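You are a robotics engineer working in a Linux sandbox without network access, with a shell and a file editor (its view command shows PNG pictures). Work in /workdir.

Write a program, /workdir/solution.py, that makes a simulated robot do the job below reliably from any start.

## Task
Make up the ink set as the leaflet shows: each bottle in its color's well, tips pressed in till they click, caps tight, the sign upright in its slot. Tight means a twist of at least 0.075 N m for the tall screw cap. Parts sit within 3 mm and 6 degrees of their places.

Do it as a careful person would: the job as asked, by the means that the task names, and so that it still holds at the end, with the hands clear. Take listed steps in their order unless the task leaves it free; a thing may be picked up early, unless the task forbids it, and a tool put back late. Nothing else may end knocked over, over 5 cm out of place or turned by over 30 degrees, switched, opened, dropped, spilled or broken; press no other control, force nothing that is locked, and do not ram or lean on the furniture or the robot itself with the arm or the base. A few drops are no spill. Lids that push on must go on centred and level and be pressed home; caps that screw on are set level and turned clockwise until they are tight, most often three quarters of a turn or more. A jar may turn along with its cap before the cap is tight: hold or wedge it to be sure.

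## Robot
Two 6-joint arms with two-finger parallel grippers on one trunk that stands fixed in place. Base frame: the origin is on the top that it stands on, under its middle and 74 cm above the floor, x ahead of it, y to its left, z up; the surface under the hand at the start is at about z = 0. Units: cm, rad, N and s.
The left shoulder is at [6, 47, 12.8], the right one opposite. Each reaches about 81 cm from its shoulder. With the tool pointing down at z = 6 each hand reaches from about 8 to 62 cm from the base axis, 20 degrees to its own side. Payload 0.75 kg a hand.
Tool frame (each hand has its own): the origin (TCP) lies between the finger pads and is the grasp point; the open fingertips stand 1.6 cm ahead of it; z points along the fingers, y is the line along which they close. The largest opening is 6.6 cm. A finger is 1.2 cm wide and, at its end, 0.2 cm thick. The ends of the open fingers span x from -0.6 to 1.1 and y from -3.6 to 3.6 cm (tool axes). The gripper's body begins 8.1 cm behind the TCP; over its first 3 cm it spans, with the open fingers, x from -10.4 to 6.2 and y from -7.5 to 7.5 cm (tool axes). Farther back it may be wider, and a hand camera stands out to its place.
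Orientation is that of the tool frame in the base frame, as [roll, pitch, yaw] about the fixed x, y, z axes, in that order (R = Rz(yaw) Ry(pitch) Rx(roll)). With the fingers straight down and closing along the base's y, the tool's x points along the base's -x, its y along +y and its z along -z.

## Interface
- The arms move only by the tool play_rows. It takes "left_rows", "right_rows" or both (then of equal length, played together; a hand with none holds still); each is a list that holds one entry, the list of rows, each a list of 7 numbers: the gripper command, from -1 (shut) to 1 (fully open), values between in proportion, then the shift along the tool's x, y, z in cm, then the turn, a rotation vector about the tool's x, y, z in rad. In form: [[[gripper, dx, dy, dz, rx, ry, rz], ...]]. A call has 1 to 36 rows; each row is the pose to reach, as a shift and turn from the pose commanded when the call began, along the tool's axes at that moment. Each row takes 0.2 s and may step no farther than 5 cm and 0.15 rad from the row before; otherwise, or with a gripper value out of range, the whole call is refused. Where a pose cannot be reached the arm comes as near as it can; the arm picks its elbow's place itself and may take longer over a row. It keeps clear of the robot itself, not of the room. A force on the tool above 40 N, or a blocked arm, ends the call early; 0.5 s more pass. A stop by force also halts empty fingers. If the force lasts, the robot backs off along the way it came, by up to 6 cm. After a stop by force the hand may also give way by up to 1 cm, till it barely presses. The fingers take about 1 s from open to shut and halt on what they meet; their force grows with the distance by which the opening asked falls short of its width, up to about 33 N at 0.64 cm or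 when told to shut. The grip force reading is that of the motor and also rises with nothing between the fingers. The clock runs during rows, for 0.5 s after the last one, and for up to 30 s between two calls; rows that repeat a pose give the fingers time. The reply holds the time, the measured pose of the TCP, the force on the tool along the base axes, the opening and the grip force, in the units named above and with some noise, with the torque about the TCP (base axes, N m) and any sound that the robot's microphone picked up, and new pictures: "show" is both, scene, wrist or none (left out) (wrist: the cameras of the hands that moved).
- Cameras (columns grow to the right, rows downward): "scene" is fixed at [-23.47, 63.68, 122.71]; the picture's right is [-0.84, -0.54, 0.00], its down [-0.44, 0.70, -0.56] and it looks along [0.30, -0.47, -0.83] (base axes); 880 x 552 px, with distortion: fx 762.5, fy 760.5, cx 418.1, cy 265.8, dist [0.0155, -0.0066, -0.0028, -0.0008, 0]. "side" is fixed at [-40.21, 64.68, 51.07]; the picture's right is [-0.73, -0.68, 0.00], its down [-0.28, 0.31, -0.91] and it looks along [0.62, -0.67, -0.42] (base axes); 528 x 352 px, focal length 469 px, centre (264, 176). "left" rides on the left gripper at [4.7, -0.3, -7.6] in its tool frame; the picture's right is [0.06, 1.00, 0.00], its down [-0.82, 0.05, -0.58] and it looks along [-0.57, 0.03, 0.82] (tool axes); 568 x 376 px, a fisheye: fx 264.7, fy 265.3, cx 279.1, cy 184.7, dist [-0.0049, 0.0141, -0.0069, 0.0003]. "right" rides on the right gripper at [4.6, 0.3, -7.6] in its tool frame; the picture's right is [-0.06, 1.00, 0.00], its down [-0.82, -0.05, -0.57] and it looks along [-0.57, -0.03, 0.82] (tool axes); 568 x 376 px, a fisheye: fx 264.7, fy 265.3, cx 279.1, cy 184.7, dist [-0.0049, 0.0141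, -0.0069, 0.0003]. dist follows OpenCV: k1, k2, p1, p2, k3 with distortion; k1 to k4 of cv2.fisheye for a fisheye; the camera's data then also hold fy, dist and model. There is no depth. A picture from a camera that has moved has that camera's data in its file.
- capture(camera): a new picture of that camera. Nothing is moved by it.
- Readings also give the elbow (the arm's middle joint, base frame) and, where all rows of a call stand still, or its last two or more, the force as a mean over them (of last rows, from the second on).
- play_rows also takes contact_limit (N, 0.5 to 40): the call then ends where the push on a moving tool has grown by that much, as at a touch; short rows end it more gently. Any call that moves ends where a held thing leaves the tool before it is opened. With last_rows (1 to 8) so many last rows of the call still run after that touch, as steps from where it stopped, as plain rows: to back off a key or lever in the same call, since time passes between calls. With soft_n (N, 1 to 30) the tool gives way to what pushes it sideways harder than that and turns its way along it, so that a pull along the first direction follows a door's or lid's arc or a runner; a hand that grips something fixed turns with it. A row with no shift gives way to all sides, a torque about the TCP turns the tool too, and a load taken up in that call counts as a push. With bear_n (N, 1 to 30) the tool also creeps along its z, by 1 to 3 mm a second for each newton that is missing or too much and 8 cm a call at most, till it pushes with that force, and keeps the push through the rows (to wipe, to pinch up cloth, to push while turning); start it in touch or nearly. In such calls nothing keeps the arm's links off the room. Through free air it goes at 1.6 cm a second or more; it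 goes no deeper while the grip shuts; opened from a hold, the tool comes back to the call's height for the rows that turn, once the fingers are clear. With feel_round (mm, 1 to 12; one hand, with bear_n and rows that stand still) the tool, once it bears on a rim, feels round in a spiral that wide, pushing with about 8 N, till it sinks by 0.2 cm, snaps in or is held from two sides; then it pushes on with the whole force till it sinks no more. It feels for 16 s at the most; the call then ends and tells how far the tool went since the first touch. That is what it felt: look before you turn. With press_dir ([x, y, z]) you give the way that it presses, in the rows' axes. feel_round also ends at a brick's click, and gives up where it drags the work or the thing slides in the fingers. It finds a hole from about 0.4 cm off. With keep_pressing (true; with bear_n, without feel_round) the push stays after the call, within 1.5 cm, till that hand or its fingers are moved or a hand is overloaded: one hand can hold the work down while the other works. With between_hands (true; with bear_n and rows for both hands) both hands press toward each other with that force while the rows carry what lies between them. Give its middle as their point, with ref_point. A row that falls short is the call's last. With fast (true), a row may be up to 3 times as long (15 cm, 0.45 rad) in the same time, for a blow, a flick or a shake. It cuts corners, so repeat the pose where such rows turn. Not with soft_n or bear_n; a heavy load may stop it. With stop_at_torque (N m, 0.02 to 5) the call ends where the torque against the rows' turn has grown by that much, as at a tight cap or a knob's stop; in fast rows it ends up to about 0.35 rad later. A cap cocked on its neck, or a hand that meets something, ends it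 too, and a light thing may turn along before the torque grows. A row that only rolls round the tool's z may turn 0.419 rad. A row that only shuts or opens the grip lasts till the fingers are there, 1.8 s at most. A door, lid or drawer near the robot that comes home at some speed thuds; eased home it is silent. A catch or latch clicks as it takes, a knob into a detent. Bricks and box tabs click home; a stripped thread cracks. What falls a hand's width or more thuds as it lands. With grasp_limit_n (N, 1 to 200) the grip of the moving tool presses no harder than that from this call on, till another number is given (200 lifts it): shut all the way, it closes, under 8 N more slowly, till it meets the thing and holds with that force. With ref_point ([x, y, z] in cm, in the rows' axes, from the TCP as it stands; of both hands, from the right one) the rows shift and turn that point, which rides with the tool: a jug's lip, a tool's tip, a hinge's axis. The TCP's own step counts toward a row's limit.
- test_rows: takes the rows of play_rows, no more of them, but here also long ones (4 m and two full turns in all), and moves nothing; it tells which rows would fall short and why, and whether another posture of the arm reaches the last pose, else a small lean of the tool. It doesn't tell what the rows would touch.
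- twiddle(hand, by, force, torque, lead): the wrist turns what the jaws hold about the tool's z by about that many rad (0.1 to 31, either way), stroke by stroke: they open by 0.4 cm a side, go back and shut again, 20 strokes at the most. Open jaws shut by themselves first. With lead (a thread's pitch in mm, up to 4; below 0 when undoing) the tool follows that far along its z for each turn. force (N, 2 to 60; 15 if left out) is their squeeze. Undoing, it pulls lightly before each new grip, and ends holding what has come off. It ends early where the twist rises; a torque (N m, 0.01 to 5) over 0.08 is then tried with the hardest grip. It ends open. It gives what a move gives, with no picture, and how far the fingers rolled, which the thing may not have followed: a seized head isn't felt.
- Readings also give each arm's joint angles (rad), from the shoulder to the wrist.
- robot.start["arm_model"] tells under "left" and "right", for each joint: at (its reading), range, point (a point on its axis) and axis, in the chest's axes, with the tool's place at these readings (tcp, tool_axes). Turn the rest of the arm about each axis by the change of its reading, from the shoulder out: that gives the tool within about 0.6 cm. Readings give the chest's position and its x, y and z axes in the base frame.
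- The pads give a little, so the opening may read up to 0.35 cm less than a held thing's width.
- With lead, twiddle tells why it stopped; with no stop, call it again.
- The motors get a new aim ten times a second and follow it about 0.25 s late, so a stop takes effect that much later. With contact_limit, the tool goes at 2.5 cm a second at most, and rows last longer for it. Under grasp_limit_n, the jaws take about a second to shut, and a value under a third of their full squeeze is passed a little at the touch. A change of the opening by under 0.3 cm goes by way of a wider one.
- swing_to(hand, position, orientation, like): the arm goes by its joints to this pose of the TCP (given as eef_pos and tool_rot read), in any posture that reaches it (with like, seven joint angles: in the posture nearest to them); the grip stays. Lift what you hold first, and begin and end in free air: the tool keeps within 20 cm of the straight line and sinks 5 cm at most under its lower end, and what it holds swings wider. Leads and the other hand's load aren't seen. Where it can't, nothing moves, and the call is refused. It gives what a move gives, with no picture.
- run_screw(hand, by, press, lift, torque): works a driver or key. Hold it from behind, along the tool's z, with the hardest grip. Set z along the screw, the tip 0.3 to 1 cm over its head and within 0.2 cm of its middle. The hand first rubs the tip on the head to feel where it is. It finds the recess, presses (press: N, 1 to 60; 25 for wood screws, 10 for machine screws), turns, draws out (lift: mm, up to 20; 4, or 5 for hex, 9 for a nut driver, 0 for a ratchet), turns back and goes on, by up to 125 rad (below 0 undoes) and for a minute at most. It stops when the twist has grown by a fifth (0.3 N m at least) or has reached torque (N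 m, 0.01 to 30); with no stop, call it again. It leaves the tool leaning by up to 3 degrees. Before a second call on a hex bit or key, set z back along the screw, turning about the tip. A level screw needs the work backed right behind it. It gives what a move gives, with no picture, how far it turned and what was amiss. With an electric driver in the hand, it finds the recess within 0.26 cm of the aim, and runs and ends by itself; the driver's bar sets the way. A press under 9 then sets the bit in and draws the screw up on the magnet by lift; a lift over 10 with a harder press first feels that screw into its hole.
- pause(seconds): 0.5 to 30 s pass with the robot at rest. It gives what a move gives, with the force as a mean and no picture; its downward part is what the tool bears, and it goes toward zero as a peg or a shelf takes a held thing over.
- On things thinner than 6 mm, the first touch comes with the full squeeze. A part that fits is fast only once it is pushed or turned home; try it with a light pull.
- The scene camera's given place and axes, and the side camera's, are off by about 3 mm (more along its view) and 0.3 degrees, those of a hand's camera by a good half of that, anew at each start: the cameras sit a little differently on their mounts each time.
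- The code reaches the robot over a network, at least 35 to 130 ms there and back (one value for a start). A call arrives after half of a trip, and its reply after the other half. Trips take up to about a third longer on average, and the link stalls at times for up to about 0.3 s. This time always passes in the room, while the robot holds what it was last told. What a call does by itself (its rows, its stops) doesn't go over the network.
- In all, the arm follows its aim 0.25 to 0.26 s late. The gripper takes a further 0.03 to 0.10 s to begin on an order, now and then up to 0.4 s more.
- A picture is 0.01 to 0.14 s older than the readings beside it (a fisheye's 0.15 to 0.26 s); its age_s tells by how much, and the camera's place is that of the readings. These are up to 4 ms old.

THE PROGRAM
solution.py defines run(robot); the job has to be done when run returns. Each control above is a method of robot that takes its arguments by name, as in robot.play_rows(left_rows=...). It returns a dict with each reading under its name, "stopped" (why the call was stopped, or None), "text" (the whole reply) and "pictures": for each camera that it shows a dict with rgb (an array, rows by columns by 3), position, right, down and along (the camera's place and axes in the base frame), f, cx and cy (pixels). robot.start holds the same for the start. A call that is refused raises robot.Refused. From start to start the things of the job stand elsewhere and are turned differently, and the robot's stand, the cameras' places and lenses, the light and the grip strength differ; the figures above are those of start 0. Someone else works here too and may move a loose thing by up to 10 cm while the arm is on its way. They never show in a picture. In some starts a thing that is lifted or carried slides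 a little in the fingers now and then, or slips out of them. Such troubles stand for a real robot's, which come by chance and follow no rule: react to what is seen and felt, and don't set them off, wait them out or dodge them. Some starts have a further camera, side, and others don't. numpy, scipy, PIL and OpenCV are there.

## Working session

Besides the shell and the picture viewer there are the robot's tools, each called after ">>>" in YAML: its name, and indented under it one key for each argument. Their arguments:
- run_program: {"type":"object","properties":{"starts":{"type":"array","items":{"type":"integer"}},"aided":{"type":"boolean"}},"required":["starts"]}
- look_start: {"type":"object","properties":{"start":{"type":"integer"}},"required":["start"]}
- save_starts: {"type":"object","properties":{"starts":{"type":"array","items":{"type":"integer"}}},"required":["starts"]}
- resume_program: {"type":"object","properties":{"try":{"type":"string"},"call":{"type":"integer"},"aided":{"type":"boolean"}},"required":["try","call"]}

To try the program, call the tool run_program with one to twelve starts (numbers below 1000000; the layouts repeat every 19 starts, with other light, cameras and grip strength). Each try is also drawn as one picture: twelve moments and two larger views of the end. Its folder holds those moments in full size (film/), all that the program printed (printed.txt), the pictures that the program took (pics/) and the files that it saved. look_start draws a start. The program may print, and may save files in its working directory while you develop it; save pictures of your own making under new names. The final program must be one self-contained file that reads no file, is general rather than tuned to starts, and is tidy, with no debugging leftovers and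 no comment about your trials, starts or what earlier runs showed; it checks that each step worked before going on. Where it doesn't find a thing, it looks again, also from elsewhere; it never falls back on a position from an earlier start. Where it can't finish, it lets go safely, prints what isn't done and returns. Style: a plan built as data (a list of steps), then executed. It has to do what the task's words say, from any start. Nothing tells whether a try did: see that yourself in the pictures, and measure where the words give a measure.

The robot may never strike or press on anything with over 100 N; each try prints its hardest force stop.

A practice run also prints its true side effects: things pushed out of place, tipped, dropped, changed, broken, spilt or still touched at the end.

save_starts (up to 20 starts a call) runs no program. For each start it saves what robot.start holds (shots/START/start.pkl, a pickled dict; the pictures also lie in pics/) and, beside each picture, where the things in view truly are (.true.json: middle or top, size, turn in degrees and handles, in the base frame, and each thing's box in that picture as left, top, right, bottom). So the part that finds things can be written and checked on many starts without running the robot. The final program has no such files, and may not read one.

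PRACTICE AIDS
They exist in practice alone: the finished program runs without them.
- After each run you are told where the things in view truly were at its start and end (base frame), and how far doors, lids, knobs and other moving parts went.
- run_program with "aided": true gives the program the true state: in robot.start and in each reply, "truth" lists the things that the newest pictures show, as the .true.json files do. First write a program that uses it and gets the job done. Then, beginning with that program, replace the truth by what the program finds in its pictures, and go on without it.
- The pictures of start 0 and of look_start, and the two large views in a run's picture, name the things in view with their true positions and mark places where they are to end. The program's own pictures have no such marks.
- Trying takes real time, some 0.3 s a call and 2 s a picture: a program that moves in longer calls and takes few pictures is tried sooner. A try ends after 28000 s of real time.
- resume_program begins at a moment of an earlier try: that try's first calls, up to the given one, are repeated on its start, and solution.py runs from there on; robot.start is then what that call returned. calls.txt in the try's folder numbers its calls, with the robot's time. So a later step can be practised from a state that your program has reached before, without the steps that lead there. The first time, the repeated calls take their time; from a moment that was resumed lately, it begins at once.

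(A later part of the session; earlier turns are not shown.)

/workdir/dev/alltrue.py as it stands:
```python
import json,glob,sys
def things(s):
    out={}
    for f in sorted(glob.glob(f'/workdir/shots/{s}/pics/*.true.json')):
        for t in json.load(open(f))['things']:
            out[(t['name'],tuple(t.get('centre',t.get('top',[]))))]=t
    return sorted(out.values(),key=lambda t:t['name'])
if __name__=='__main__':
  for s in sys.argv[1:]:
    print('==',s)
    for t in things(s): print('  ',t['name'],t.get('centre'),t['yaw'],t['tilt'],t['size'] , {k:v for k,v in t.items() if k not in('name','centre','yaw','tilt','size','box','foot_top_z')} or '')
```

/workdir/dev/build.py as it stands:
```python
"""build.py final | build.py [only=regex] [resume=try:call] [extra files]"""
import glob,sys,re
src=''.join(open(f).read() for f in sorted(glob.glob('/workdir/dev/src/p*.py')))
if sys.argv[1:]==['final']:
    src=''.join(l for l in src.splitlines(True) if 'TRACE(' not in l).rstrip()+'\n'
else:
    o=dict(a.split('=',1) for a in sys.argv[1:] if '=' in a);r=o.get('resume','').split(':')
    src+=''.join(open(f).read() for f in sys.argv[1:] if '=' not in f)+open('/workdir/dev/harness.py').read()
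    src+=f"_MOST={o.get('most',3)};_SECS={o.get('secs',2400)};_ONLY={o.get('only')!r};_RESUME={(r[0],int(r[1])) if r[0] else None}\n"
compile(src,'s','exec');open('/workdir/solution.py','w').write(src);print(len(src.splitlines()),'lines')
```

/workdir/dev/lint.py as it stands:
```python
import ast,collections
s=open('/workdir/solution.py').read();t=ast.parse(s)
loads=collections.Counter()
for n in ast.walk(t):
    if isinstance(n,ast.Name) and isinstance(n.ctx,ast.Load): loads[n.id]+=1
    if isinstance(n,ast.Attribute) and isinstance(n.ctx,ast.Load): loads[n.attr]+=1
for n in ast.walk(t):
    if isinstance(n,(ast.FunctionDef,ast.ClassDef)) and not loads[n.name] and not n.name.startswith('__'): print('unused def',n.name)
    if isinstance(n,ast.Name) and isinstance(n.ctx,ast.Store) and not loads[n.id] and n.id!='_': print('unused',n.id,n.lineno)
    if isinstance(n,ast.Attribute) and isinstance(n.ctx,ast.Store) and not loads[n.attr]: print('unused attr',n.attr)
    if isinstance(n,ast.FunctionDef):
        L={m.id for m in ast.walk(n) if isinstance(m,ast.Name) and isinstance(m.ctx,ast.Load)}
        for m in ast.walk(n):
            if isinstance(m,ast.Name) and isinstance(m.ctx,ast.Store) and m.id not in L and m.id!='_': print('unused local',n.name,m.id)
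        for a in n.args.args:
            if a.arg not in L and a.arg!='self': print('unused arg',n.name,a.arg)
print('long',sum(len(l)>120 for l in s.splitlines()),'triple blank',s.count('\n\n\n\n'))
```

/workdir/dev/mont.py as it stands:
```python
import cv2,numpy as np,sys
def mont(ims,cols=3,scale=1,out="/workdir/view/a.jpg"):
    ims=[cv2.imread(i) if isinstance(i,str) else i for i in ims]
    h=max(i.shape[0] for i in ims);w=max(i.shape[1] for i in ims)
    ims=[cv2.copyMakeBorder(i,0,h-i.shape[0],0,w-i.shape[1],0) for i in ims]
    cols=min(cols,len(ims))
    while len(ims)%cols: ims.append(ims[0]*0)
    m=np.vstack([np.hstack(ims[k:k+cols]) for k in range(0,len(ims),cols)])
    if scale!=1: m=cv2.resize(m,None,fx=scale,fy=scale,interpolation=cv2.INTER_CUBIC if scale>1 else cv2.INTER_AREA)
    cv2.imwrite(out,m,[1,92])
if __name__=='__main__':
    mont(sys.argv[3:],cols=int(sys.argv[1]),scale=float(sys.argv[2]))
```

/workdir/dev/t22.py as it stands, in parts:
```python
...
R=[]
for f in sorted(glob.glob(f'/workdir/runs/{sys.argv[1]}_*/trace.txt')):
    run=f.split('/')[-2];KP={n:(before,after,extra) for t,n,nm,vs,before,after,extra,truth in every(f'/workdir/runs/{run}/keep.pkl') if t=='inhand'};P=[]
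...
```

>>> run_program:
  starts: [129,130,133,143,131]
  aided: true

```text
start 129: the program ran to its end; ended at 623 s after 287 calls; force stops 0; side effects: none; picture: runs/050_start129/film.png
truly, at the start (base frame, cm): square red bottle middle [43.6, 35.6, 3.1], turned 146.0 degrees; square orange bottle middle [34.2, 23.9, 4.3], turned -164.0 degrees; square yellow bottle middle [51.6, 30.1, 4.3], turned -139.0 degrees; square green bottle middle [48.2, 17.1, 4.3], turned 91.0 degrees; square blue bottle middle [48.5, 9.5, 4.3], turned 115.0 degrees; square purple bottle middle [19.8, 14.5, 4.3], turned -146.0 degrees; rainbow sign middle [48.7, 0.0, 7.5], turned -90.0 degrees; dropper tip middle [31.2, -28.6, 2.8], turned -114.0 degrees; tall screw cap middle [49.4, -19.1, 3.3], turned -155.0 degrees; dropper tip middle [44.8, -36.0, 1.6], turned 176.0 degrees; tall screw cap middle [34.2, -15.8, 3.3], turned 61.0 degrees; dropper tip middle [24.1, 1.2, 2.8], turned -143.0 degrees; tall screw cap middle [13.7, -25.3, 2.1], turned -129.0 degrees; dropper tip middle [36.0, -36.6, 1.6], turned 57.0 degrees; tall screw cap middle [18.7, -36.0, 2.1], turned 142.0 degrees; dropper tip middle [24.0, 9.4, 2.8], turned 164.0 degrees
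truly, at the end (base frame, cm): square red bottle middle [43.6, 35.6, 3.1], turned 146.0 degrees; square orange bottle middle [34.2, 23.9, 4.3], turned -164.0 degrees; square yellow bottle middle [51.6, 30.1, 4.3], turned -140.0 degrees; square green bottle middle [48.2, 17.1, 4.3], turned 90.0 degrees; square blue bottle middle [48.5, 9.5, 4.3], turned 115.0 degrees; square purple bottle middle [19.8, 14.5, 4.3], turned -147.0 degrees; rainbow sign middle [42.0, 0.0, 9.5], turned -90.0 degrees; dropper tip middle [31.2, -28.6, 2.8], turned -114.0 degrees; tall screw cap middle [49.4, -19.1, 3.3], turned -155.0 degrees; dropper tip middle [44.8, -36.0, 1.6], turned 176.0 degrees; tall screw cap middle [34.2, -15.8, 3.3], turned 61.0 degrees; dropper tip middle [24.1, 1.2, 2.8], turned -143.0 degrees; tall screw cap middle [13.7, -25.3, 2.1], turned -129.0 degrees; dropper tip middle [36.0, -36.6, 1.6], turned 57.0 degrees; tall screw cap middle [18.7, -36.0, 2.1], turned 142.0 degrees; dropper tip middle [24.0, 9.4, 2.8], turned 164.0 degrees
real 999 cpu 138 calls 287

start 130: the program ran to its end; ended at 510 s after 213 calls; force stops 0; side effects: none; picture: runs/050_start130/film.png
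truly, at the start (base frame, cm): square red bottle middle [36.7, 20.2, 4.3], turned 28.0 degrees; square orange bottle middle [16.0, -1.7, 4.3], turned -37.0 degrees; square yellow bottle middle [26.3, 28.2, 4.3], turned 10.0 degrees; square green bottle middle [15.9, 13.7, 4.3], turned 50.0 degrees; square blue bottle middle [49.5, 30.6, 3.1], turned 104.0 degrees; square purple bottle middle [20.3, 40.6, 3.1], turned 103.0 degrees; rainbow sign middle [43.7, 5.0, 7.5], turned -90.0 degrees; dropper tip middle [31.2, -29.0, 1.6], turned 7.0 degrees; tall screw cap middle [10.6, -19.7, 2.1], turned -137.0 degrees; dropper tip middle [32.9, -9.5, 2.8], turned 167.0 degrees; tall screw cap middle [22.3, -29.8, 2.1], turned -97.0 degrees; dropper tip middle [24.7, -9.0, 2.8], turned -58.0 degrees; tall screw cap middle [29.7, -18.4, 3.3], turned -47.0 degrees; dropper tip middle [41.2, 5.8, 2.8], turned -115.0 degrees; tall screw cap middle [46.6, -25.1, 3.3], turned 16.0 degrees; dropper tip middle [40.5, -26.4, 2.8], turned -21.0 degrees
truly, at the end (base frame, cm): square red bottle middle [36.7, 20.2, 4.3], turned 28.0 degrees; square orange bottle middle [16.0, -1.7, 4.3], turned -37.0 degrees; square yellow bottle middle [26.3, 28.2, 4.3], turned 10.0 degrees; square green bottle middle [15.9, 13.7, 4.3], turned 50.0 degrees; square blue bottle middle [49.5, 30.6, 3.1], turned 104.0 degrees; square purple bottle middle [20.3, 40.6, 3.1], turned 103.0 degrees; rainbow sign middle [37.0, 5.0, 9.5], turned -90.0 degrees; dropper tip middle [31.2, -29.0, 1.6], turned 7.0 degrees; tall screw cap middle [10.6, -19.7, 2.1], turned -137.0 degrees; dropper tip middle [32.9, -9.5, 2.8], turned 167.0 degrees; tall screw cap middle [22.3, -29.8, 2.1], turned -97.0 degrees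; dropper tip middle [24.7, -9.0, 2.8], turned -58.0 degrees; tall screw cap middle [29.7, -18.4, 3.3], turned -46.0 degrees; dropper tip middle [41.2, 5.8, 2.8], turned -115.0 degrees; tall screw cap middle [46.6, -25.1, 3.3], turned 16.0 degrees; dropper tip middle [40.5, -26.4, 2.8], turned -21.0 degrees
real 855 cpu 143 calls 213

start 133: the program ran to its end; ended at 779 s after 334 calls; force stops 0; side effects: none; picture: runs/050_start133/film.png
truly, at the start (base frame, cm): square red bottle middle [6.7, 27.1, 1.4], turned -142.0 degrees; square orange bottle middle [32.2, 17.0, 4.3], turned 25.0 degrees; square yellow bottle middle [14.8, 12.3, 4.3], turned 62.0 degrees; square green bottle middle [41.6, 13.0, 4.3], turned -118.0 degrees; square blue bottle middle [32.1, 34.8, 3.1], turned 109.0 degrees; square purple bottle middle [18.7, 5.6, 4.3], turned -162.0 degrees; rainbow sign middle [43.7, 0.0, 7.5], turned -90.0 degrees; dropper tip middle [52.4, -30.7, 0.7], turned -84.0 degrees; tall screw cap middle [27.8, -35.3, 1.2], turned 179.0 degrees; dropper tip middle [38.4, -26.9, 2.8], turned 88.0 degrees; tall screw cap middle [15.2, 0.4, 3.3], turned 111.0 degrees; dropper tip middle [16.3, -13.9, 2.8], turned -81.0 degrees; tall screw cap middle [17.8, -35.1, 1.2], turned 11.0 degrees; dropper tip middle [13.7, 7.8, 2.8], turned 30.0 degrees; tall screw cap middle [43.8, -14.2, 3.3], turned -12.0 degrees; dropper tip middle [41.9, -34.3, 1.6], turned -55.0 degrees
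truly, at the end (base frame, cm): square red bottle middle [6.7, 27.1, 1.4], turned -142.0 degrees; square orange bottle middle [32.2, 17.0, 4.3], turned 25.0 degrees; square yellow bottle middle [14.8, 12.3, 4.3], turned 62.0 degrees; square green bottle middle [41.6, 13.0, 4.3], turned -118.0 degrees; square blue bottle middle [32.1, 34.8, 3.1], turned 109.0 degrees; square purple bottle middle [18.7, 5.6, 4.3], turned -162.0 degrees; rainbow sign middle [37.0, 0.0, 9.5], turned -90.0 degrees; dropper tip middle [52.4, -30.7, 0.7], turned -84.0 degrees; tall screw cap middle [27.8, -35.3, 1.2], turned 179.0 degrees; dropper tip middle [38.4, -26.9, 2.8], turned 88.0 degrees; tall screw cap middle [15.2, 0.4, 3.3], turned 111.0 degrees; dropper tip middle [16.3, -13.9, 2.8], turned -81.0 degrees; tall screw cap middle [17.8, -35.1, 1.2], turned 11.0 degrees; dropper tip middle [13.7, 7.8, 2.8], turned 30.0 degrees; tall screw cap middle [43.8, -14.2, 3.3], turned -12.0 degrees; dropper tip middle [41.9, -34.3, 1.6], turned -55.0 degrees
real 1066 cpu 162 calls 334

start 143: the program ran to its end; ended at 674 s after 265 calls; force stops 0; side effects: none; picture: runs/050_start143/film.png
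truly, at the start (base frame, cm): square red bottle middle [43.7, 40.8, 3.1], turned -115.0 degrees; square orange bottle middle [21.0, -9.6, 4.3], turned -93.0 degrees; square yellow bottle middle [33.1, 29.4, 4.3], turned 32.0 degrees; square green bottle middle [34.2, 34.6, 4.3], turned -85.0 degrees; square blue bottle middle [20.1, 19.6, 4.3], turned 117.0 degrees; square purple bottle middle [14.8, 30.1, 4.3], turned 135.0 degrees; rainbow sign middle [43.7, 5.0, 7.5], turned -90.0 degrees; dropper tip middle [8.6, 12.8, 1.6], turned 29.0 degrees; tall screw cap middle [47.9, -29.5, 1.2], turned -157.0 degrees; dropper tip middle [14.3, 7.6, 2.8], turned 51.0 degrees; tall screw cap middle [26.6, -14.3, 3.3], turned 103.0 degrees; dropper tip middle [15.2, 1.4, 2.8], turned -9.0 degrees; tall screw cap middle [50.5, -22.8, 1.2], turned -94.0 degrees; dropper tip middle [21.7, -31.3, 1.6], turned 72.0 degrees; tall screw cap middle [39.5, -23.1, 3.3], turned 86.0 degrees; dropper tip middle [45.9, -15.0, 2.8], turned 82.0 degrees
truly, at the end (base frame, cm): square red bottle middle [43.7, 40.8, 3.1], turned -115.0 degrees; square orange bottle middle [21.0, -9.6, 4.3], turned -93.0 degrees; square yellow bottle middle [33.1, 29.4, 4.3], turned 32.0 degrees; square green bottle middle [34.2, 34.6, 4.3], turned -85.0 degrees; square blue bottle middle [20.1, 19.6, 4.3], turned 117.0 degrees; square purple bottle middle [14.8, 30.1, 4.3], turned 135.0 degrees; rainbow sign middle [37.0, 5.0, 9.5], turned -90.0 degrees; dropper tip middle [8.6, 12.8, 1.6], turned 29.0 degrees; tall screw cap middle [47.9, -29.5, 1.2], turned -157.0 degrees; dropper tip middle [14.3, 7.6, 2.8], turned 51.0 degrees; tall screw cap middle [26.6, -14.3, 3.3], turned 103.0 degrees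; dropper tip middle [15.2, 1.4, 2.8], turned -9.0 degrees; tall screw cap middle [50.5, -22.8, 1.2], turned -94.0 degrees; dropper tip middle [21.7, -31.3, 1.6], turned 72.0 degrees; tall screw cap middle [39.5, -23.1, 3.3], turned 86.0 degrees; dropper tip middle [45.9, -15.0, 2.8], turned 82.0 degrees
real 1061 cpu 172 calls 265

start 131: the program ran to its end; ended at 674 s after 275 calls; force stops 0; side effects: none; picture: runs/050_start131/film.png
truly, at the start (base frame, cm): square red bottle middle [38.1, 29.2, 4.3], turned 149.0 degrees; square orange bottle middle [18.5, 27.7, 4.3], turned -153.0 degrees; square yellow bottle middle [35.7, 24.5, 4.3], turned 4.0 degrees; square green bottle middle [8.6, 16.6, 4.3], turned 129.0 degrees; square blue bottle middle [23.6, -8.4, 4.3], turned -91.0 degrees; square purple bottle middle [27.7, 41.5, 1.4], turned -176.0 degrees; rainbow sign middle [38.7, 5.0, 7.5], turned -90.0 degrees; dropper tip middle [12.7, -5.3, 2.8], turned -119.0 degrees; tall screw cap middle [23.7, 21.5, 3.3], turned -9.0 degrees; dropper tip middle [10.4, -13.2, 2.8], turned 37.0 degrees; tall screw cap middle [11.9, -19.3, 3.3], turned 10.0 degrees; dropper tip middle [6.7, -23.1, 1.6], turned -144.0 degrees; tall screw cap middle [38.0, -16.6, 3.3], turned 61.0 degrees; dropper tip middle [36.9, -7.7, 2.8], turned -55.0 degrees; tall screw cap middle [40.4, -26.4, 3.3], turned 6.0 degrees; dropper tip middle [6.3, -11.8, 1.6], turned -23.0 degrees
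truly, at the end (base frame, cm): square red bottle middle [38.1, 29.2, 4.3], turned 149.0 degrees; square orange bottle middle [18.5, 27.7, 4.3], turned -153.0 degrees; square yellow bottle middle [35.7, 24.5, 4.3], turned 4.0 degrees; square green bottle middle [8.6, 16.6, 4.3], turned 129.0 degrees; square blue bottle middle [23.6, -8.4, 4.3], turned -91.0 degrees; square purple bottle middle [27.7, 41.5, 1.4], turned -176.0 degrees; rainbow sign middle [32.0, 5.0, 9.5], turned -90.0 degrees; dropper tip middle [12.7, -5.3, 2.8], turned -119.0 degrees; tall screw cap middle [23.7, 21.5, 3.3], turned -9.0 degrees; dropper tip middle [10.4, -13.2, 2.8], turned 37.0 degrees; tall screw cap middle [11.9, -19.3, 3.3], turned 10.0 degrees; dropper tip middle [6.7, -23.1, 1.6], turned -144.0 degrees; tall screw cap middle [38.0, -16.6, 3.3], turned 61.0 degrees; dropper tip middle [36.9, -7.7, 2.8], turned -55.0 degrees; tall screw cap middle [40.4, -26.4, 3.3], turned 6.0 degrees; dropper tip middle [6.3, -11.8, 1.6], turned -23.0 degrees
real 1091 cpu 188 calls 275
```

```bash
cd /workdir; for s in 129 130 133 143 131; do echo == $s; grep -E 'RESULT|TROUBLE' $(ls -d runs/*_start$s | tail -1)/trace.txt | cut -d' ' -f4- | sed 's/  */ /g' | cut -c1-100 ; done
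```

```text
== 129
right held 0.12 [ 0.56 0.12 -0.11]
right free -0.13 [-0.26 0.65 -0.3 ]
right held 4.59 [10.32 -0.81 -0.39]
right held 4.5 [10.16 -0.83 -0.41]
right held 0.11 [ 0.29 -0.08 -0.06]
right free -0.08 [-0.24 0.23 -0.28]
right held 4.53 [10.23 -0.83 -0.44]
right held 0.11 [ 0.4 -0.06 -0.12]
right free -0.06 [-0.15 0.19 -0.26]
right held 4.6 [10.44 -0.72 -0.37]
right held 4.46 [ 9.84 -0. -0.39]
right held 4.56 [10.18 0.07 -0.41]
right held 0.1 [ 0.41 0.02 -0.07]
right free -0.04 [ 0. 0.3 -0.23]
== 130
left held 4.27 [ 9.65 0.16 -0.41]
left held -0.06 [ 0.18 0.28 -0.04]
left free 0.04 [ 0.4 0.51 -0.28]
left held -0.07 [ 0.21 0.28 -0.11]
left free 0.08 [ 0.48 0.45 -0.22]
left held -0.04 [ 0.37 -0.05 -0.09]
left free 0.12 [ 0.72 0.09 -0.22]
left held 0.1 [ 0.65 0.11 -0.08]
left free 0.13 [ 0.63 0.31 -0.26]
== 133
right held 4.59 [10.39 -0.79 -0.43]
right held 0.14 [ 0.48 -0.03 -0.11]
right free -0.1 [-0.15 0.42 -0.28]
right held 4.33 [ 9.52 -1.06 -0.41]
right held 1.91 [ 4.22 -1.09 -0.22]
right held 1.87 [ 4.24 -0.97 -0.2 ]
right held 1.65 [ 3.71 -0.95 -0.23]
right held 1.68 [ 3.69 -0.9 -0.13]
right held 1.6 [ 3.7 -0.94 -0.17]
right held 1.63 [ 3.68 -0.78 -0.17]
right held 1.62 [ 3.64 -0.83 -0.15]
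right held 1.79 [ 4. -0.77 -0.18]
right held 1.82 [ 3.97 -1.01 -0.19]
right held 1.67 [ 3.74 -0.89 -0.18]
right held 1.54 [ 3.5 -0.78 -0.19]
right free -0.1 [-0.03 0.58 -0.31]
right held 5.48 [12.27 -0.97 -0.55]
right held 1.34 [ 3.06 -0.96 -0.13]
right held 1.51 [ 3.4 -1.19 -0.14]
right held 1.53 [ 3.35 -1.09 -0.17]
right held 0.87 [ 2.15 -0.8 -0.15]
right free -0.1 [-0.2 0.48 -0.32]
right held 0.99 [ 2.47 -1.3 -0.17]
right free -0.13 [-0.23 -0.04 -0.26]
== 143
left held 4.55 [10.48 0.57 -0.49]
left held 4.55 [10.15 0.28 -0.51]
left held 0.02 [ 0.37 0.17 -0.12]
left free -0.02 [ 0.34 0.2 -0.26]
left held 0.1 [ 0.89 -0.39 -0.05]
left free 0.07 [ 0.79 -0.24 -0.23]
left held 4.63 [10.53 0.82 -0.52]
left held 0.01 [ 0.59 0.71 -0.08]
left free 0.08 [ 0.41 0.48 -0.24]
left held -1.7 [-3.18 -0.28 -0.11]
left held 0.07 [ 0.78 -0.43 -0.1 ]
left free 0.13 [ 0.86 -0.26 -0.23]
== 131
left held -0.05 [ 0.31 0.09 -0.11]
left free 0.01 [ 0.04 0.03 -0.31]
left held 0.01 [ 0.63 -0.36 -0.07]
left free -0.04 [ 0.1 -0.58 -0.31]
left held 4.49 [10.24 -0.15 -0.49]
left held 0.05 [ 0.72 -0.27 -0.11]
left free -0.01 [ 0.1 -0.37 -0.31]
left held -0.02 [ 0.55 -0.28 -0.09]
left free -0.05 [ 0.12 -0.31 -0.29]
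```

```bash
cd /workdir/dev; cp -r src src_051; python build.py final; python lint.py; grep -n -E 'truth|open\(|pickle|TRACE|ERROR\(|KEEP' ../solution.py; cd /tmp && python /workdir/solution.py && echo ok; cp /workdir/solution.py /workdir/dev/final_051.py
```

```text
1901 lines
unused def lean
unused def run
unused attempts_used 872
unused attempts_used 878
long 0 triple blank 0
ok
```

>>> run_program:
  starts: [1008,1009,1010,1011,1012,1013,1014,1015,1016,1025]

```text
start 1008: the program ran to its end; ended at 1814 s after 1063 calls; force stops 0; side effects: none; picture: runs/051_start1008/film.png
truly, at the start (base frame, cm): square red bottle middle [33.2, 15.9, 4.3], turned 170.0 degrees; square orange bottle middle [44.4, 9.5, 4.3], turned -19.0 degrees; square yellow bottle middle [21.4, 9.0, 4.3], turned -119.0 degrees; square green bottle middle [32.8, 29.3, 3.1], turned -123.0 degrees; square blue bottle middle [46.0, 30.8, 1.4], turned 174.0 degrees; square purple bottle middle [12.0, 17.2, 1.4], turned 73.0 degrees; rainbow sign middle [48.7, -5.0, 7.5], turned -90.0 degrees; dropper tip middle [27.3, -33.4, 2.8], turned 166.0 degrees; tall screw cap middle [22.1, -7.0, 3.3], turned 83.0 degrees; dropper tip middle [51.1, -24.9, 2.8], turned -91.0 degrees; tall screw cap middle [13.6, -26.1, 2.1], turned -79.0 degrees; dropper tip middle [32.1, -32.2, 2.8], turned 150.0 degrees; tall screw cap middle [50.1, -29.7, 3.3], turned -47.0 degrees; dropper tip middle [20.4, -19.8, 2.8], turned 160.0 degrees; tall screw cap middle [31.8, -21.5, 3.3], turned 10.0 degrees; dropper tip middle [45.7, -41.2, 0.7], turned -180.0 degrees
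truly, at the end (base frame, cm): square red bottle middle [31.0, 2.2, 6.3], turned 88.0 degrees; square orange bottle middle [31.0, -4.8, 6.3], turned -92.0 degrees; square yellow bottle middle [30.9, -11.8, 6.3], turned -91.0 degrees; square green bottle middle [37.8, 2.2, 6.3], turned 178.0 degrees; square blue bottle middle [37.8, -4.8, 6.3], turned -90.0 degrees; square purple bottle middle [37.7, -11.8, 6.3], turned 88.0 degrees; rainbow sign middle [42.0, -4.8, 9.5], turned -90.0 degrees; dropper tip middle [37.7, -11.8, 10.3], turned -174.0 degrees; tall screw cap middle [37.8, 2.2, 10.3], turned 58.0 degrees; tall screw cap middle [37.8, -4.8, 10.3], turned -78.0 degrees; dropper tip middle [31.0, -4.8, 10.3], turned -165.0 degrees; tall screw cap middle [37.7, -11.8, 10.3], turned -71.0 degrees; dropper tip middle [31.0, 2.2, 10.3], turned -111.0 degrees; tall screw cap middle [31.0, 2.2, 10.3], turned 23.0 degrees; dropper tip middle [30.9, -11.8, 10.3], turned -91.0 degrees; tall screw cap middle [30.9, -11.8, 10.3], turned 112.0 degrees
red cap tight: the cap is not as it was
sign in its slot: the sign leans

start 1009: the program ran to its end; ended at 1478 s after 822 calls; force stops 0; side effects: none; picture: runs/051_start1009/film.png
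truly, at the start (base frame, cm): square red bottle middle [30.8, 22.0, 4.3], turned 106.0 degrees; square orange bottle middle [5.9, 26.2, 3.1], turned -32.0 degrees; square yellow bottle middle [19.4, 39.2, 3.1], turned 119.0 degrees; square green bottle middle [12.9, 31.6, 4.3], turned -64.0 degrees; square blue bottle middle [27.4, 36.1, 4.3], turned 90.0 degrees; square purple bottle middle [31.4, 40.7, 3.1], turned -156.0 degrees; rainbow sign middle [38.7, 5.0, 7.5], turned -90.0 degrees; dropper tip middle [36.4, -7.5, 2.8], turned 88.0 degrees; tall screw cap middle [19.5, -29.8, 1.2], turned -2.0 degrees; dropper tip middle [35.6, -28.2, 1.6], turned -105.0 degrees; tall screw cap middle [45.5, -19.7, 1.2], turned 80.0 degrees; dropper tip middle [4.0, -25.7, 0.8], turned 91.0 degrees; tall screw cap middle [35.1, -14.8, 3.3], turned -41.0 degrees; dropper tip middle [10.2, 5.6, 2.8], turned -17.0 degrees; tall screw cap middle [5.3, -18.8, 2.1], turned -75.0 degrees; dropper tip middle [13.1, -5.2, 2.8], turned -145.0 degrees
truly, at the end (base frame, cm): square red bottle middle [20.9, 12.0, 6.3], turned 88.0 degrees; square orange bottle middle [21.0, 5.0, 6.3], turned -2.0 degrees; square yellow bottle middle [20.9, -2.0, 6.3], turned -1.0 degrees; square green bottle middle [27.7, 12.0, 6.3], turned -92.0 degrees; square blue bottle middle [27.8, 5.0, 6.3], turned -2.0 degrees; square purple bottle middle [27.8, -2.0, 6.3], turned 178.0 degrees; rainbow sign middle [31.9, 5.1, 9.5], turned -90.0 degrees; dropper tip middle [27.8, 5.0, 10.3], turned 109.0 degrees; tall screw cap middle [27.8, -2.0, 10.3], turned 124.0 degrees; dropper tip middle [20.9, -2.0, 10.3], turned -129.0 degrees; tall screw cap middle [21.0, 5.0, 10.3], turned -73.0 degrees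; dropper tip middle [27.8, -2.0, 10.3], turned -93.0 degrees; tall screw cap middle [27.7, 12.0, 10.3], turned -65.0 degrees; dropper tip middle [27.7, 12.0, 10.3], turned 48.0 degrees; tall screw cap middle [27.8, 5.0, 10.3], turned -77.0 degrees; dropper tip middle [20.9, 12.0, 10.3], turned 169.0 degrees

start 1010: the program ran to its end; ended at 1598 s after 838 calls; force stops 0; side effects: none; picture: runs/051_start1010/film.png
truly, at the start (base frame, cm): square red bottle middle [47.5, 13.9, 4.3], turned 2.0 degrees; square orange bottle middle [25.9, 40.1, 3.1], turned 180.0 degrees; square yellow bottle middle [43.4, 35.9, 4.3], turned 9.0 degrees; square green bottle middle [57.3, 38.1, 1.4], turned 3.0 degrees; square blue bottle middle [41.7, 26.5, 4.3], turned 71.0 degrees; square purple bottle middle [36.7, 41.2, 1.4], turned -177.0 degrees; rainbow sign middle [48.7, 5.0, 7.5], turned -90.0 degrees; dropper tip middle [18.4, -12.3, 2.8], turned -174.0 degrees; tall screw cap middle [32.3, -15.5, 3.3], turned 120.0 degrees; dropper tip middle [53.0, -22.2, 1.6], turned 127.0 degrees; tall screw cap middle [49.2, -2.5, 3.3], turned -25.0 degrees; dropper tip middle [16.7, -28.7, 1.6], turned -148.0 degrees; tall screw cap middle [32.9, -31.6, 2.1], turned 39.0 degrees; dropper tip middle [20.3, 8.5, 2.8], turned -169.0 degrees; tall screw cap middle [40.2, -9.0, 3.3], turned 103.0 degrees; dropper tip middle [20.7, -28.1, 1.6], turned 58.0 degrees
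truly, at the end (base frame, cm): square red bottle middle [30.7, 12.2, 6.3], turned -2.0 degrees; square orange bottle middle [30.7, 5.2, 6.3], turned 89.0 degrees; square yellow bottle middle [30.7, -1.8, 6.3], turned -91.0 degrees; square green bottle middle [37.6, 12.2, 6.3], turned -2.0 degrees; square blue bottle middle [37.5, 5.2, 6.3], turned -2.0 degrees; square purple bottle middle [37.5, -1.8, 6.3], turned 90.0 degrees; rainbow sign middle [41.8, 5.2, 9.5], turned -90.0 degrees; tall screw cap middle [37.5, 5.2, 10.3], turned -174.0 degrees; tall screw cap middle [37.6, 12.2, 10.3], turned -28.0 degrees; tall screw cap middle [30.7, -1.8, 10.3], turned 108.0 degrees; tall screw cap middle [30.7, 12.2, 10.3], turned 78.0 degrees; tall screw cap middle [37.5, -1.8, 10.3], turned 74.0 degrees; tall screw cap middle [30.7, 5.2, 10.3], turned -94.0 degrees

start 1011: the program ran to its end; ended at 1518 s after 878 calls; force stops 0; side effects: none; picture: runs/051_start1011/film.png
truly, at the start (base frame, cm): square red bottle middle [21.0, 9.9, 4.3], turned -4.0 degrees; square orange bottle middle [46.2, 13.0, 4.3], turned -145.0 degrees; square yellow bottle middle [29.8, 15.0, 4.3], turned -109.0 degrees; square green bottle middle [21.2, 1.1, 4.3], turned -33.0 degrees; square blue bottle middle [24.7, 29.9, 3.1], turned -66.0 degrees; square purple bottle middle [36.3, 18.1, 4.3], turned -134.0 degrees; rainbow sign middle [48.7, -5.0, 7.5], turned -90.0 degrees; dropper tip middle [15.9, -36.8, 1.6], turned 62.0 degrees; tall screw cap middle [19.2, -13.7, 3.3], turned 149.0 degrees; dropper tip middle [49.7, -31.2, 2.8], turned -1.0 degrees; tall screw cap middle [44.0, -42.6, 2.1], turned 84.0 degrees; dropper tip middle [21.1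, -7.8, 2.8], turned -51.0 degrees; tall screw cap middle [14.4, -21.9, 1.2], turned -89.0 degrees; dropper tip middle [20.0, -4.6, 2.8], turned -95.0 degrees; tall screw cap middle [16.7, -27.8, 2.1], turned -33.0 degrees; dropper tip middle [39.0, -34.8, 2.8], turned -90.0 degrees
truly, at the end (base frame, cm): square red bottle middle [30.8, 2.6, 6.3], turned -2.0 degrees; square orange bottle middle [30.8, -4.4, 6.3], turned 178.0 degrees; square yellow bottle middle [30.8, -11.4, 6.3], turned -92.0 degrees; square green bottle middle [37.6, 2.6, 6.3], turned -2.0 degrees; square blue bottle middle [37.6, -4.4, 6.3], turned 88.0 degrees; square purple bottle middle [37.6, -11.4, 6.3], turned -91.0 degrees; rainbow sign middle [41.8, -4.3, 9.5], turned -90.0 degrees; dropper tip middle [30.8, -11.4, 10.3], turned -164.0 degrees; tall screw cap middle [37.6, 2.6, 10.3], turned 170.0 degrees; tall screw cap middle [30.8, -11.4, 10.3], turned 128.0 degrees; dropper tip middle [30.8, 2.6, 10.3], turned -52.0 degrees; tall screw cap middle [37.6, -4.4, 10.3], turned -176.0 degrees; dropper tip middle [37.6, 2.6, 10.3], turned -74.0 degrees; tall screw cap middle [30.8, -4.4, 10.3], turned -35.0 degrees; dropper tip middle [37.6, -11.4, 10.3], turned -69.0 degrees; tall screw cap middle [30.8, 2.6, 10.3], turned 93.0 degrees

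start 1012: the program ran to its end; ended at 1520 s after 839 calls; force stops 0; side effects: none; picture: runs/051_start1012/film.png
truly, at the start (base frame, cm): square red bottle middle [49.8, 22.0, 4.3], turned 36.0 degrees; square orange bottle middle [18.4, 16.4, 4.3], turned -32.0 degrees; square yellow bottle middle [48.9, 34.2, 4.3], turned 106.0 degrees; square green bottle middle [21.7, 29.8, 4.3], turned -43.0 degrees; square blue bottle middle [50.3, -8.9, 4.3], turned 17.0 degrees; square purple bottle middle [47.0, 27.7, 4.3], turned 0.0 degrees; rainbow sign middle [48.7, 5.0, 7.5], turned -90.0 degrees; dropper tip middle [19.6, -29.3, 1.6], turned -32.0 degrees; tall screw cap middle [44.2, -28.2, 2.1], turned 73.0 degrees; dropper tip middle [14.7, -24.2, 0.7], turned -89.0 degrees; tall screw cap middle [21.1, 10.8, 3.3], turned -105.0 degrees; dropper tip middle [30.4, -8.7, 2.8], turned -176.0 degrees; tall screw cap middle [46.4, -4.2, 3.3], turned -114.0 degrees; dropper tip middle [18.7, -0.4, 2.8], turned 76.0 degrees; tall screw cap middle [36.1, -28.6, 2.1], turned 9.0 degrees; dropper tip middle [43.7, -13.1, 2.8], turned -177.0 degrees
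truly, at the end (base frame, cm): square red bottle middle [31.0, 12.1, 6.3], turned -1.0 degrees; square orange bottle middle [31.0, 5.1, 6.3], turned -91.0 degrees; square yellow bottle middle [31.0, -1.9, 6.3], turned -1.0 degrees; square green bottle middle [37.8, 12.1, 6.3], turned -91.0 degrees; square blue bottle middle [37.8, 5.1, 6.3], turned 88.0 degrees; square purple bottle middle [37.8, -1.9, 6.3], turned -91.0 degrees; rainbow sign middle [42.0, 5.0, 9.5], turned -90.0 degrees; tall screw cap middle [31.0, 5.1, 10.3], turned 94.0 degrees; dropper tip middle [37.8, -1.9, 10.3], turned 161.0 degrees; tall screw cap middle [37.8, 12.1, 10.3], turned -39.0 degrees; tall screw cap middle [31.0, 12.1, 10.3], turned -138.0 degrees; tall screw cap middle [37.8, -1.9, 10.3], turned 30.0 degrees; tall screw cap middle [37.8, 5.1, 10.3], turned -177.0 degrees; tall screw cap middle [31.0, -1.9, 10.3], turned -178.0 degrees

start 1013: the program ran to its end; ended at 1544 s after 880 calls; force stops 0; side effects: none; picture: runs/051_start1013/film.png
truly, at the start (base frame, cm): square red bottle middle [40.1, 34.5, 4.3], turned 178.0 degrees; square orange bottle middle [24.4, 20.6, 4.3], turned -38.0 degrees; square yellow bottle middle [32.8, 24.3, 4.3], turned 111.0 degrees; square green bottle middle [47.4, 15.1, 4.3], turned -165.0 degrees; square blue bottle middle [23.0, 14.8, 4.3], turned 70.0 degrees; square purple bottle middle [49.2, 40.2, 3.1], turned -52.0 degrees; rainbow sign middle [48.7, 5.0, 7.5], turned -90.0 degrees; dropper tip middle [46.2, 1.0, 2.8], turned 106.0 degrees; tall screw cap middle [41.6, -14.4, 3.3], turned 100.0 degrees; dropper tip middle [24.4, -13.5, 2.8], turned -109.0 degrees; tall screw cap middle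 [23.3, 3.6, 3.3], turned 87.0 degrees; dropper tip middle [42.4, -26.0, 2.8], turned -105.0 degrees; tall screw cap middle [17.5, -29.7, 1.2], turned 163.0 degrees; dropper tip middle [33.6, -11.3, 2.8], turned -111.0 degrees; tall screw cap middle [48.0, -2.8, 3.3], turned -101.0 degrees; dropper tip middle [47.2, -21.8, 2.8], turned 75.0 degrees
truly, at the end (base frame, cm): square red bottle middle [30.9, 12.0, 6.3], turned 88.0 degrees; square orange bottle middle [31.0, 5.0, 6.3], turned -91.0 degrees; square yellow bottle middle [31.0, -2.0, 6.3], turned 89.0 degrees; square green bottle middle [37.7, 12.1, 6.3], turned 179.0 degrees; square blue bottle middle [37.8, 5.1, 6.3], turned 89.0 degrees; square purple bottle middle [37.8, -1.9, 6.3], turned -89.0 degrees; rainbow sign middle [42.0, 5.1, 9.5], turned -90.0 degrees; dropper tip middle [37.7, 12.1, 10.3], turned 17.0 degrees; tall screw cap middle [37.8, -1.9, 10.3], turned 102.0 degrees; dropper tip middle [37.8, 5.1, 10.3], turned -156.0 degrees; tall screw cap middle [37.7, 12.1, 10.3], turned -140.0 degrees; tall screw cap middle [31.0, -2.0, 10.3], turned -17.0 degrees; dropper tip middle [30.9, 12.0, 10.3], turned -159.0 degrees; tall screw cap middle [30.9, 12.0, 10.3], turned -102.0 degrees; tall screw cap middle [37.8, 5.1, 10.3], turned -153.0 degrees; tall screw cap middle [31.0, 5.0, 10.3], turned 107.0 degrees

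start 1014: the program ran to its end; ended at 1656 s after 992 calls; force stops 0; side effects: none; picture: runs/051_start1014/film.png
truly, at the start (base frame, cm): square red bottle middle [9.8, 22.5, 4.3], turned 90.0 degrees; square orange bottle middle [13.7, -7.6, 4.3], turned 5.0 degrees; square yellow bottle middle [29.2, 18.3, 4.3], turned 46.0 degrees; square green bottle middle [11.5, 17.7, 4.3], turned 36.0 degrees; square blue bottle middle [41.6, 26.3, 4.3], turned 158.0 degrees; square purple bottle middle [10.5, 28.5, 4.3], turned 55.0 degrees; rainbow sign middle [38.7, 0.0, 7.5], turned -90.0 degrees; dropper tip middle [42.9, -27.6, 1.6], turned -166.0 degrees; tall screw cap middle [35.1, -36.6, 2.1], turned 161.0 degrees; dropper tip middle [18.7, -36.4, 1.6], turned 14.0 degrees; tall screw cap middle [15.4, -17.5, 3.3], turned -107.0 degrees; dropper tip middle [3.4, -29.1, 0.7], turned 16.0 degrees; tall screw cap middle [21.1, -30.9, 3.3], turned -175.0 degrees; dropper tip middle [9.2, -19.0, 2.8], turned 13.0 degrees; tall screw cap middle [4.3, -20.9, 2.1], turned -96.0 degrees; dropper tip middle [10.9, 5.1, 2.8], turned 10.0 degrees
truly, at the end (base frame, cm): square red bottle middle [21.0, 7.0, 6.3], turned 90.0 degrees; square orange bottle middle [21.0, 0.0, 6.3], turned 88.0 degrees; square yellow bottle middle [21.0, -7.0, 6.3], turned -2.0 degrees; square green bottle middle [27.8, 7.0, 6.3], turned -2.0 degrees; square blue bottle middle [27.8, 0.0, 6.3], turned 179.0 degrees; square purple bottle middle [27.8, -7.0, 6.3], turned -91.0 degrees; rainbow sign middle [32.0, 0.0, 9.5], turned -90.0 degrees; dropper tip middle [21.0, 0.0, 10.3], turned -77.0 degrees; tall screw cap middle [27.8, -7.0, 10.3], turned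 -156.0 degrees; dropper tip middle [21.0, -7.0, 10.3], turned 35.0 degrees; tall screw cap middle [21.0, 7.0, 10.3], turned 163.0 degrees; dropper tip middle [27.8, -7.0, 10.3], turned 155.0 degrees; tall screw cap middle [21.0, 0.0, 10.3], turned 161.0 degrees; dropper tip middle [27.8, 0.0, 10.3], turned 19.0 degrees; tall screw cap middle [27.8, 0.0, 10.3], turned -132.0 degrees; dropper tip middle [27.8, 7.0, 10.3], turned 54.0 degrees

start 1015: the program ran to its end; ended at 1563 s after 893 calls; force stops 0; side effects: none; picture: runs/051_start1015/film.png
truly, at the start (base frame, cm): square red bottle middle [36.4, 14.7, 4.3], turned 8.0 degrees; square orange bottle middle [31.3, 34.6, 3.1], turned 18.0 degrees; square yellow bottle middle [35.7, 27.1, 4.3], turned 73.0 degrees; square green bottle middle [43.4, 27.6, 4.3], turned -150.0 degrees; square blue bottle middle [23.7, 10.7, 4.3], turned -5.0 degrees; square purple bottle middle [47.6, 36.1, 3.1], turned 37.0 degrees; rainbow sign middle [48.7, 0.0, 7.5], turned -90.0 degrees; dropper tip middle [50.5, -6.9, 2.8], turned -164.0 degrees; tall screw cap middle [27.7, -29.3, 3.3], turned 54.0 degrees; dropper tip middle [15.6, -28.5, 1.6], turned -177.0 degrees; tall screw cap middle [39.0, -35.0, 2.1], turned -178.0 degrees; dropper tip middle [34.1, -28.0, 2.8], turned -109.0 degrees; tall screw cap middle [23.3, -25.7, 3.3], turned 6.0 degrees; dropper tip middle [24.3, -35.0, 1.6], turned 149.0 degrees; tall screw cap middle [18.9, -33.0, 2.1], turned -71.0 degrees; dropper tip middle [35.4, -23.8, 2.8], turned 131.0 degrees
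truly, at the end (base frame, cm): square red bottle middle [31.0, 7.2, 6.3], turned -2.0 degrees; square orange bottle middle [31.0, 0.1, 6.3], turned -92.0 degrees; square yellow bottle middle [30.9, -6.8, 6.3], turned 88.0 degrees; square green bottle middle [37.8, 7.1, 6.3], turned 180.0 degrees; square blue bottle middle [37.8, 0.1, 6.3], turned -91.0 degrees; square purple bottle middle [37.7, -6.9, 6.3], turned -92.0 degrees; rainbow sign middle [42.0, 0.1, 9.5], turned -90.0 degrees; tall screw cap middle [31.0, 0.1, 10.3], turned 63.0 degrees; dropper tip middle [37.7, -6.9, 10.3], turned -112.0 degrees; tall screw cap middle [30.9, -6.8, 10.3], turned -158.0 degrees; dropper tip middle [31.0, 0.1, 10.3], turned -88.0 degrees; tall screw cap middle [37.8, 0.1, 10.3], turned 166.0 degrees; dropper tip middle [30.9, -6.8, 10.3], turned 172.0 degrees; tall screw cap middle [37.7, -6.9, 10.3], turned -72.0 degrees; dropper tip middle [37.8, 0.1, 10.3], turned -137.0 degrees; tall screw cap middle [31.0, 7.2, 10.3], turned -147.0 degrees
blue cap tight: the cap is not as it was

start 1016: the program ran to its end; ended at 1541 s after 938 calls; force stops 0; side effects: none; picture: runs/051_start1016/film.png
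truly, at the start (base frame, cm): square red bottle middle [14.3, 25.5, 4.3], turned -105.0 degrees; square orange bottle middle [16.1, 19.9, 4.3], turned -122.0 degrees; square yellow bottle middle [14.7, 10.9, 4.3], turned 162.0 degrees; square green bottle middle [17.3, 2.7, 4.3], turned -6.0 degrees; square blue bottle middle [21.6, 26.7, 4.3], turned 175.0 degrees; square purple bottle middle [35.9, 34.4, 3.1], turned -178.0 degrees; rainbow sign middle [43.7, 0.0, 7.5], turned -90.0 degrees; dropper tip middle [13.9, -29.8, 2.8], turned 129.0 degrees; tall screw cap middle [17.9, -34.5, 2.1], turned 128.0 degrees; dropper tip middle [25.8, -13.2, 2.8], turned -96.0 degrees; tall screw cap middle [29.2, -33.9, 2.1], turned 43.0 degrees; dropper tip middle [45.1, -33.9, 1.6], turned 156.0 degrees; tall screw cap middle [40.5, -36.4, 2.1], turned 23.0 degrees; dropper tip middle [15.1, -20.6, 2.8], turned -88.0 degrees; tall screw cap middle [26.0, -25.9, 3.3], turned 167.0 degrees; dropper tip middle [34.0, -36.2, 0.7], turned 2.0 degrees
truly, at the end (base frame, cm): square red bottle middle [26.0, 7.1, 6.3], turned -92.0 degrees; square orange bottle middle [26.0, 0.1, 6.3], turned 178.0 degrees; square yellow bottle middle [26.0, -6.9, 6.3], turned 178.0 degrees; square green bottle middle [32.8, 7.0, 6.3], turned -2.0 degrees; square blue bottle middle [32.8, 0.1, 6.3], turned -91.0 degrees; square purple bottle middle [32.8, -7.0, 6.3], turned 89.0 degrees; rainbow sign middle [37.0, 0.0, 9.5], turned -90.0 degrees; tall screw cap middle [32.8, 7.0, 10.3], turned -166.0 degrees; tall screw cap middle [32.8, -7.0, 10.3], turned 64.0 degrees; tall screw cap middle [26.0, -6.9, 10.3], turned 65.0 degrees; tall screw cap middle [26.0, 0.1, 10.3], turned 167.0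 degrees; tall screw cap middle [26.0, 7.1, 10.3], turned 27.0 degrees; tall screw cap middle [32.8, 0.1, 10.3], turned -140.0 degrees
yellow tip clicked in: the tip was hemmed in
purple cap tight: the cap is not as it was

start 1025: the program ran to its end; ended at 1640 s after 861 calls; force stops 0; side effects: none; picture: runs/051_start1025/film.png
truly, at the start (base frame, cm): square red bottle middle [9.0, 28.6, 1.4], turned 170.0 degrees; square orange bottle middle [21.3, 36.3, 1.4], turned -99.0 degrees; square yellow bottle middle [6.9, 14.1, 1.4], turned -3.0 degrees; square green bottle middle [20.2, 18.1, 4.3], turned -30.0 degrees; square blue bottle middle [26.1, 34.6, 3.1], turned 164.0 degrees; square purple bottle middle [33.1, 23.3, 4.3], turned -54.0 degrees; rainbow sign middle [43.7, 0.0, 7.5], turned -90.0 degrees; dropper tip middle [40.3, -17.7, 2.8], turned -18.0 degrees; tall screw cap middle [50.3, -29.6, 1.2], turned 90.0 degrees; dropper tip middle [15.9, 6.6, 2.8], turned 35.0 degrees; tall screw cap middle [15.6, -33.9, 2.1], turned 42.0 degrees; dropper tip middle [32.5, -29.7, 2.8], turned -59.0 degrees; tall screw cap middle [43.5, -29.8, 3.3], turned -20.0 degrees; dropper tip middle [44.1, -20.8, 2.8], turned -115.0 degrees; tall screw cap middle [15.8, -9.9, 3.3], turned 95.0 degrees; dropper tip middle [16.5, -1.4, 2.8], turned -30.0 degrees
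truly, at the end (base frame, cm): square red bottle middle [25.7, 7.4, 6.3], turned 178.0 degrees; square orange bottle middle [25.6, 0.3, 6.3], turned -2.0 degrees; square yellow bottle middle [25.5, -6.7, 6.3], turned -3.0 degrees; square green bottle middle [32.5, 7.2, 6.3], turned -93.0 degrees; square blue bottle middle [32.4, 0.2, 6.3], turned 87.0 degrees; square purple bottle middle [32.2, -6.8, 6.3], turned -91.0 degrees; rainbow sign middle [36.6, 0.2, 9.5], turned -91.0 degrees; dropper tip middle [32.4, 0.2, 10.3], turned 1.0 degrees; tall screw cap middle [32.4, 0.2, 10.3], turned 174.0 degrees; dropper tip middle [32.5, 7.2, 10.3], turned 78.0 degrees; tall screw cap middle [32.2, -6.8, 10.3], turned 41.0 degrees; dropper tip middle [25.5, -6.7, 10.3], turned -63.0 degrees; tall screw cap middle [25.6, 0.3, 10.3], turned 23.0 degrees; dropper tip middle [25.6, 0.3, 10.3], turned -95.0 degrees; tall screw cap middle [32.5, 7.2, 10.3], turned 115.0 degrees; dropper tip middle [25.7, 7.4, 10.3], turned -53.0 degrees
```

```bash
cd /workdir; ls runs/051_start1008 runs/051_start1008/film; ls runs/051_start1008/pics | tail -4; tail -3 runs/051_start1008/calls.txt | cut -c1-250; for d in runs/051_*; do echo $d $(cat $d/printed.txt | tr '\n' '|'); done; grep -n 'def mont' -A14 dev/lib.py
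```

```text
runs/051_start1008:
calls.txt
film
film.png
pics
printed.txt
solution.py

runs/051_start1008/film:
00_0s.png
01_34s.png
02_116s.png
03_221s.png
04_307s.png
05_478s.png
06_659s.png
07_1005s.png
08_1130s.png
09_1324s.png
10_1629s.png
11_1814s.png
991_left.json
991_left.png
996_left.json
996_left.png
1061 1807.9 s play_rows
1062 1808.7 s play_rows
1063 1813.7 s play_rows
runs/051_start1008 red cap tight: the cap is not as it was|sign in its slot: the sign leans|
runs/051_start1009
runs/051_start1010
runs/051_start1011
runs/051_start1012
runs/051_start1013
runs/051_start1014
runs/051_start1015 blue cap tight: the cap is not as it was|
runs/051_start1016 yellow tip clicked in: the tip was hemmed in|purple cap tight: the cap is not as it was|
runs/051_start1025
```

View /workdir/runs/051_start1025/film.png

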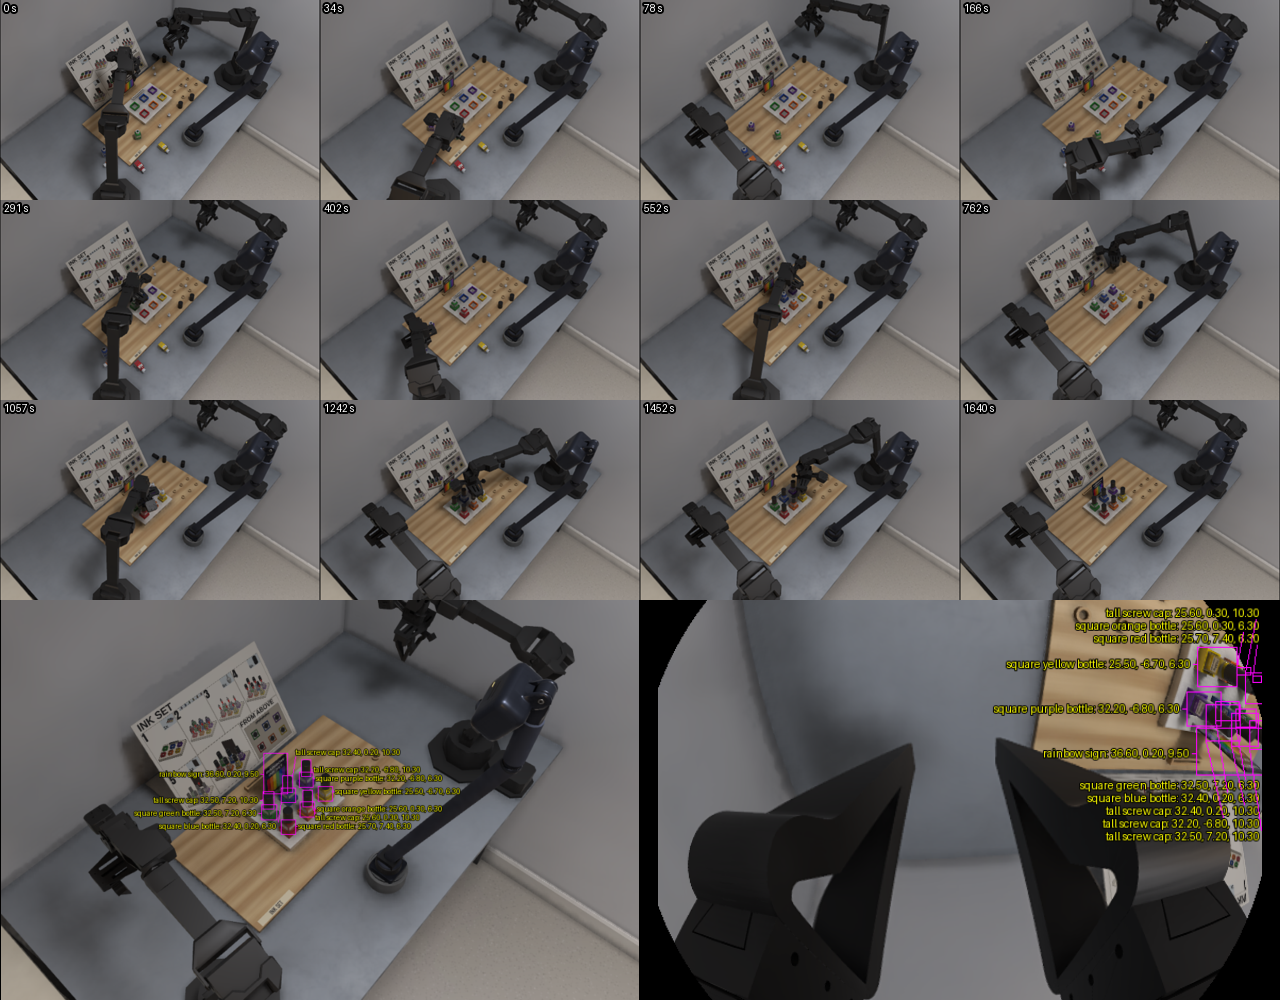

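```bash
cd /workdir; cat > dev/ends.py <<'E'
import sys,glob,cv2,numpy as np
ims=[]
for d in sorted(glob.glob(f'/workdir/runs/{sys.argv[1]}_*')):
    im=cv2.imread(sorted(glob.glob(d+'/film/*.png'))[-1]);h,w=im.shape[:2]
    c=im[int(h*.2):int(h*.88),int(w*.2):int(w*.72)]
    c=cv2.resize(c,(500,410),interpolation=cv2.INTER_CUBIC);c=np.clip(c*(135/c.mean()),0,255).astype(np.uint8)
    cv2.putText(c,d.split('start')[-1],(5,22),0,.7,(0,255,255),2);ims.append(c)
while len(ims)%4: ims.append(ims[0]*0)
cv2.imwrite('/workdir/view/ends.jpg',np.vstack([np.hstack(ims[i:i+4]) for i in range(0,len(ims),4)]),[1,92])
E
python dev/ends.py 051
```

```text
(no output)
```

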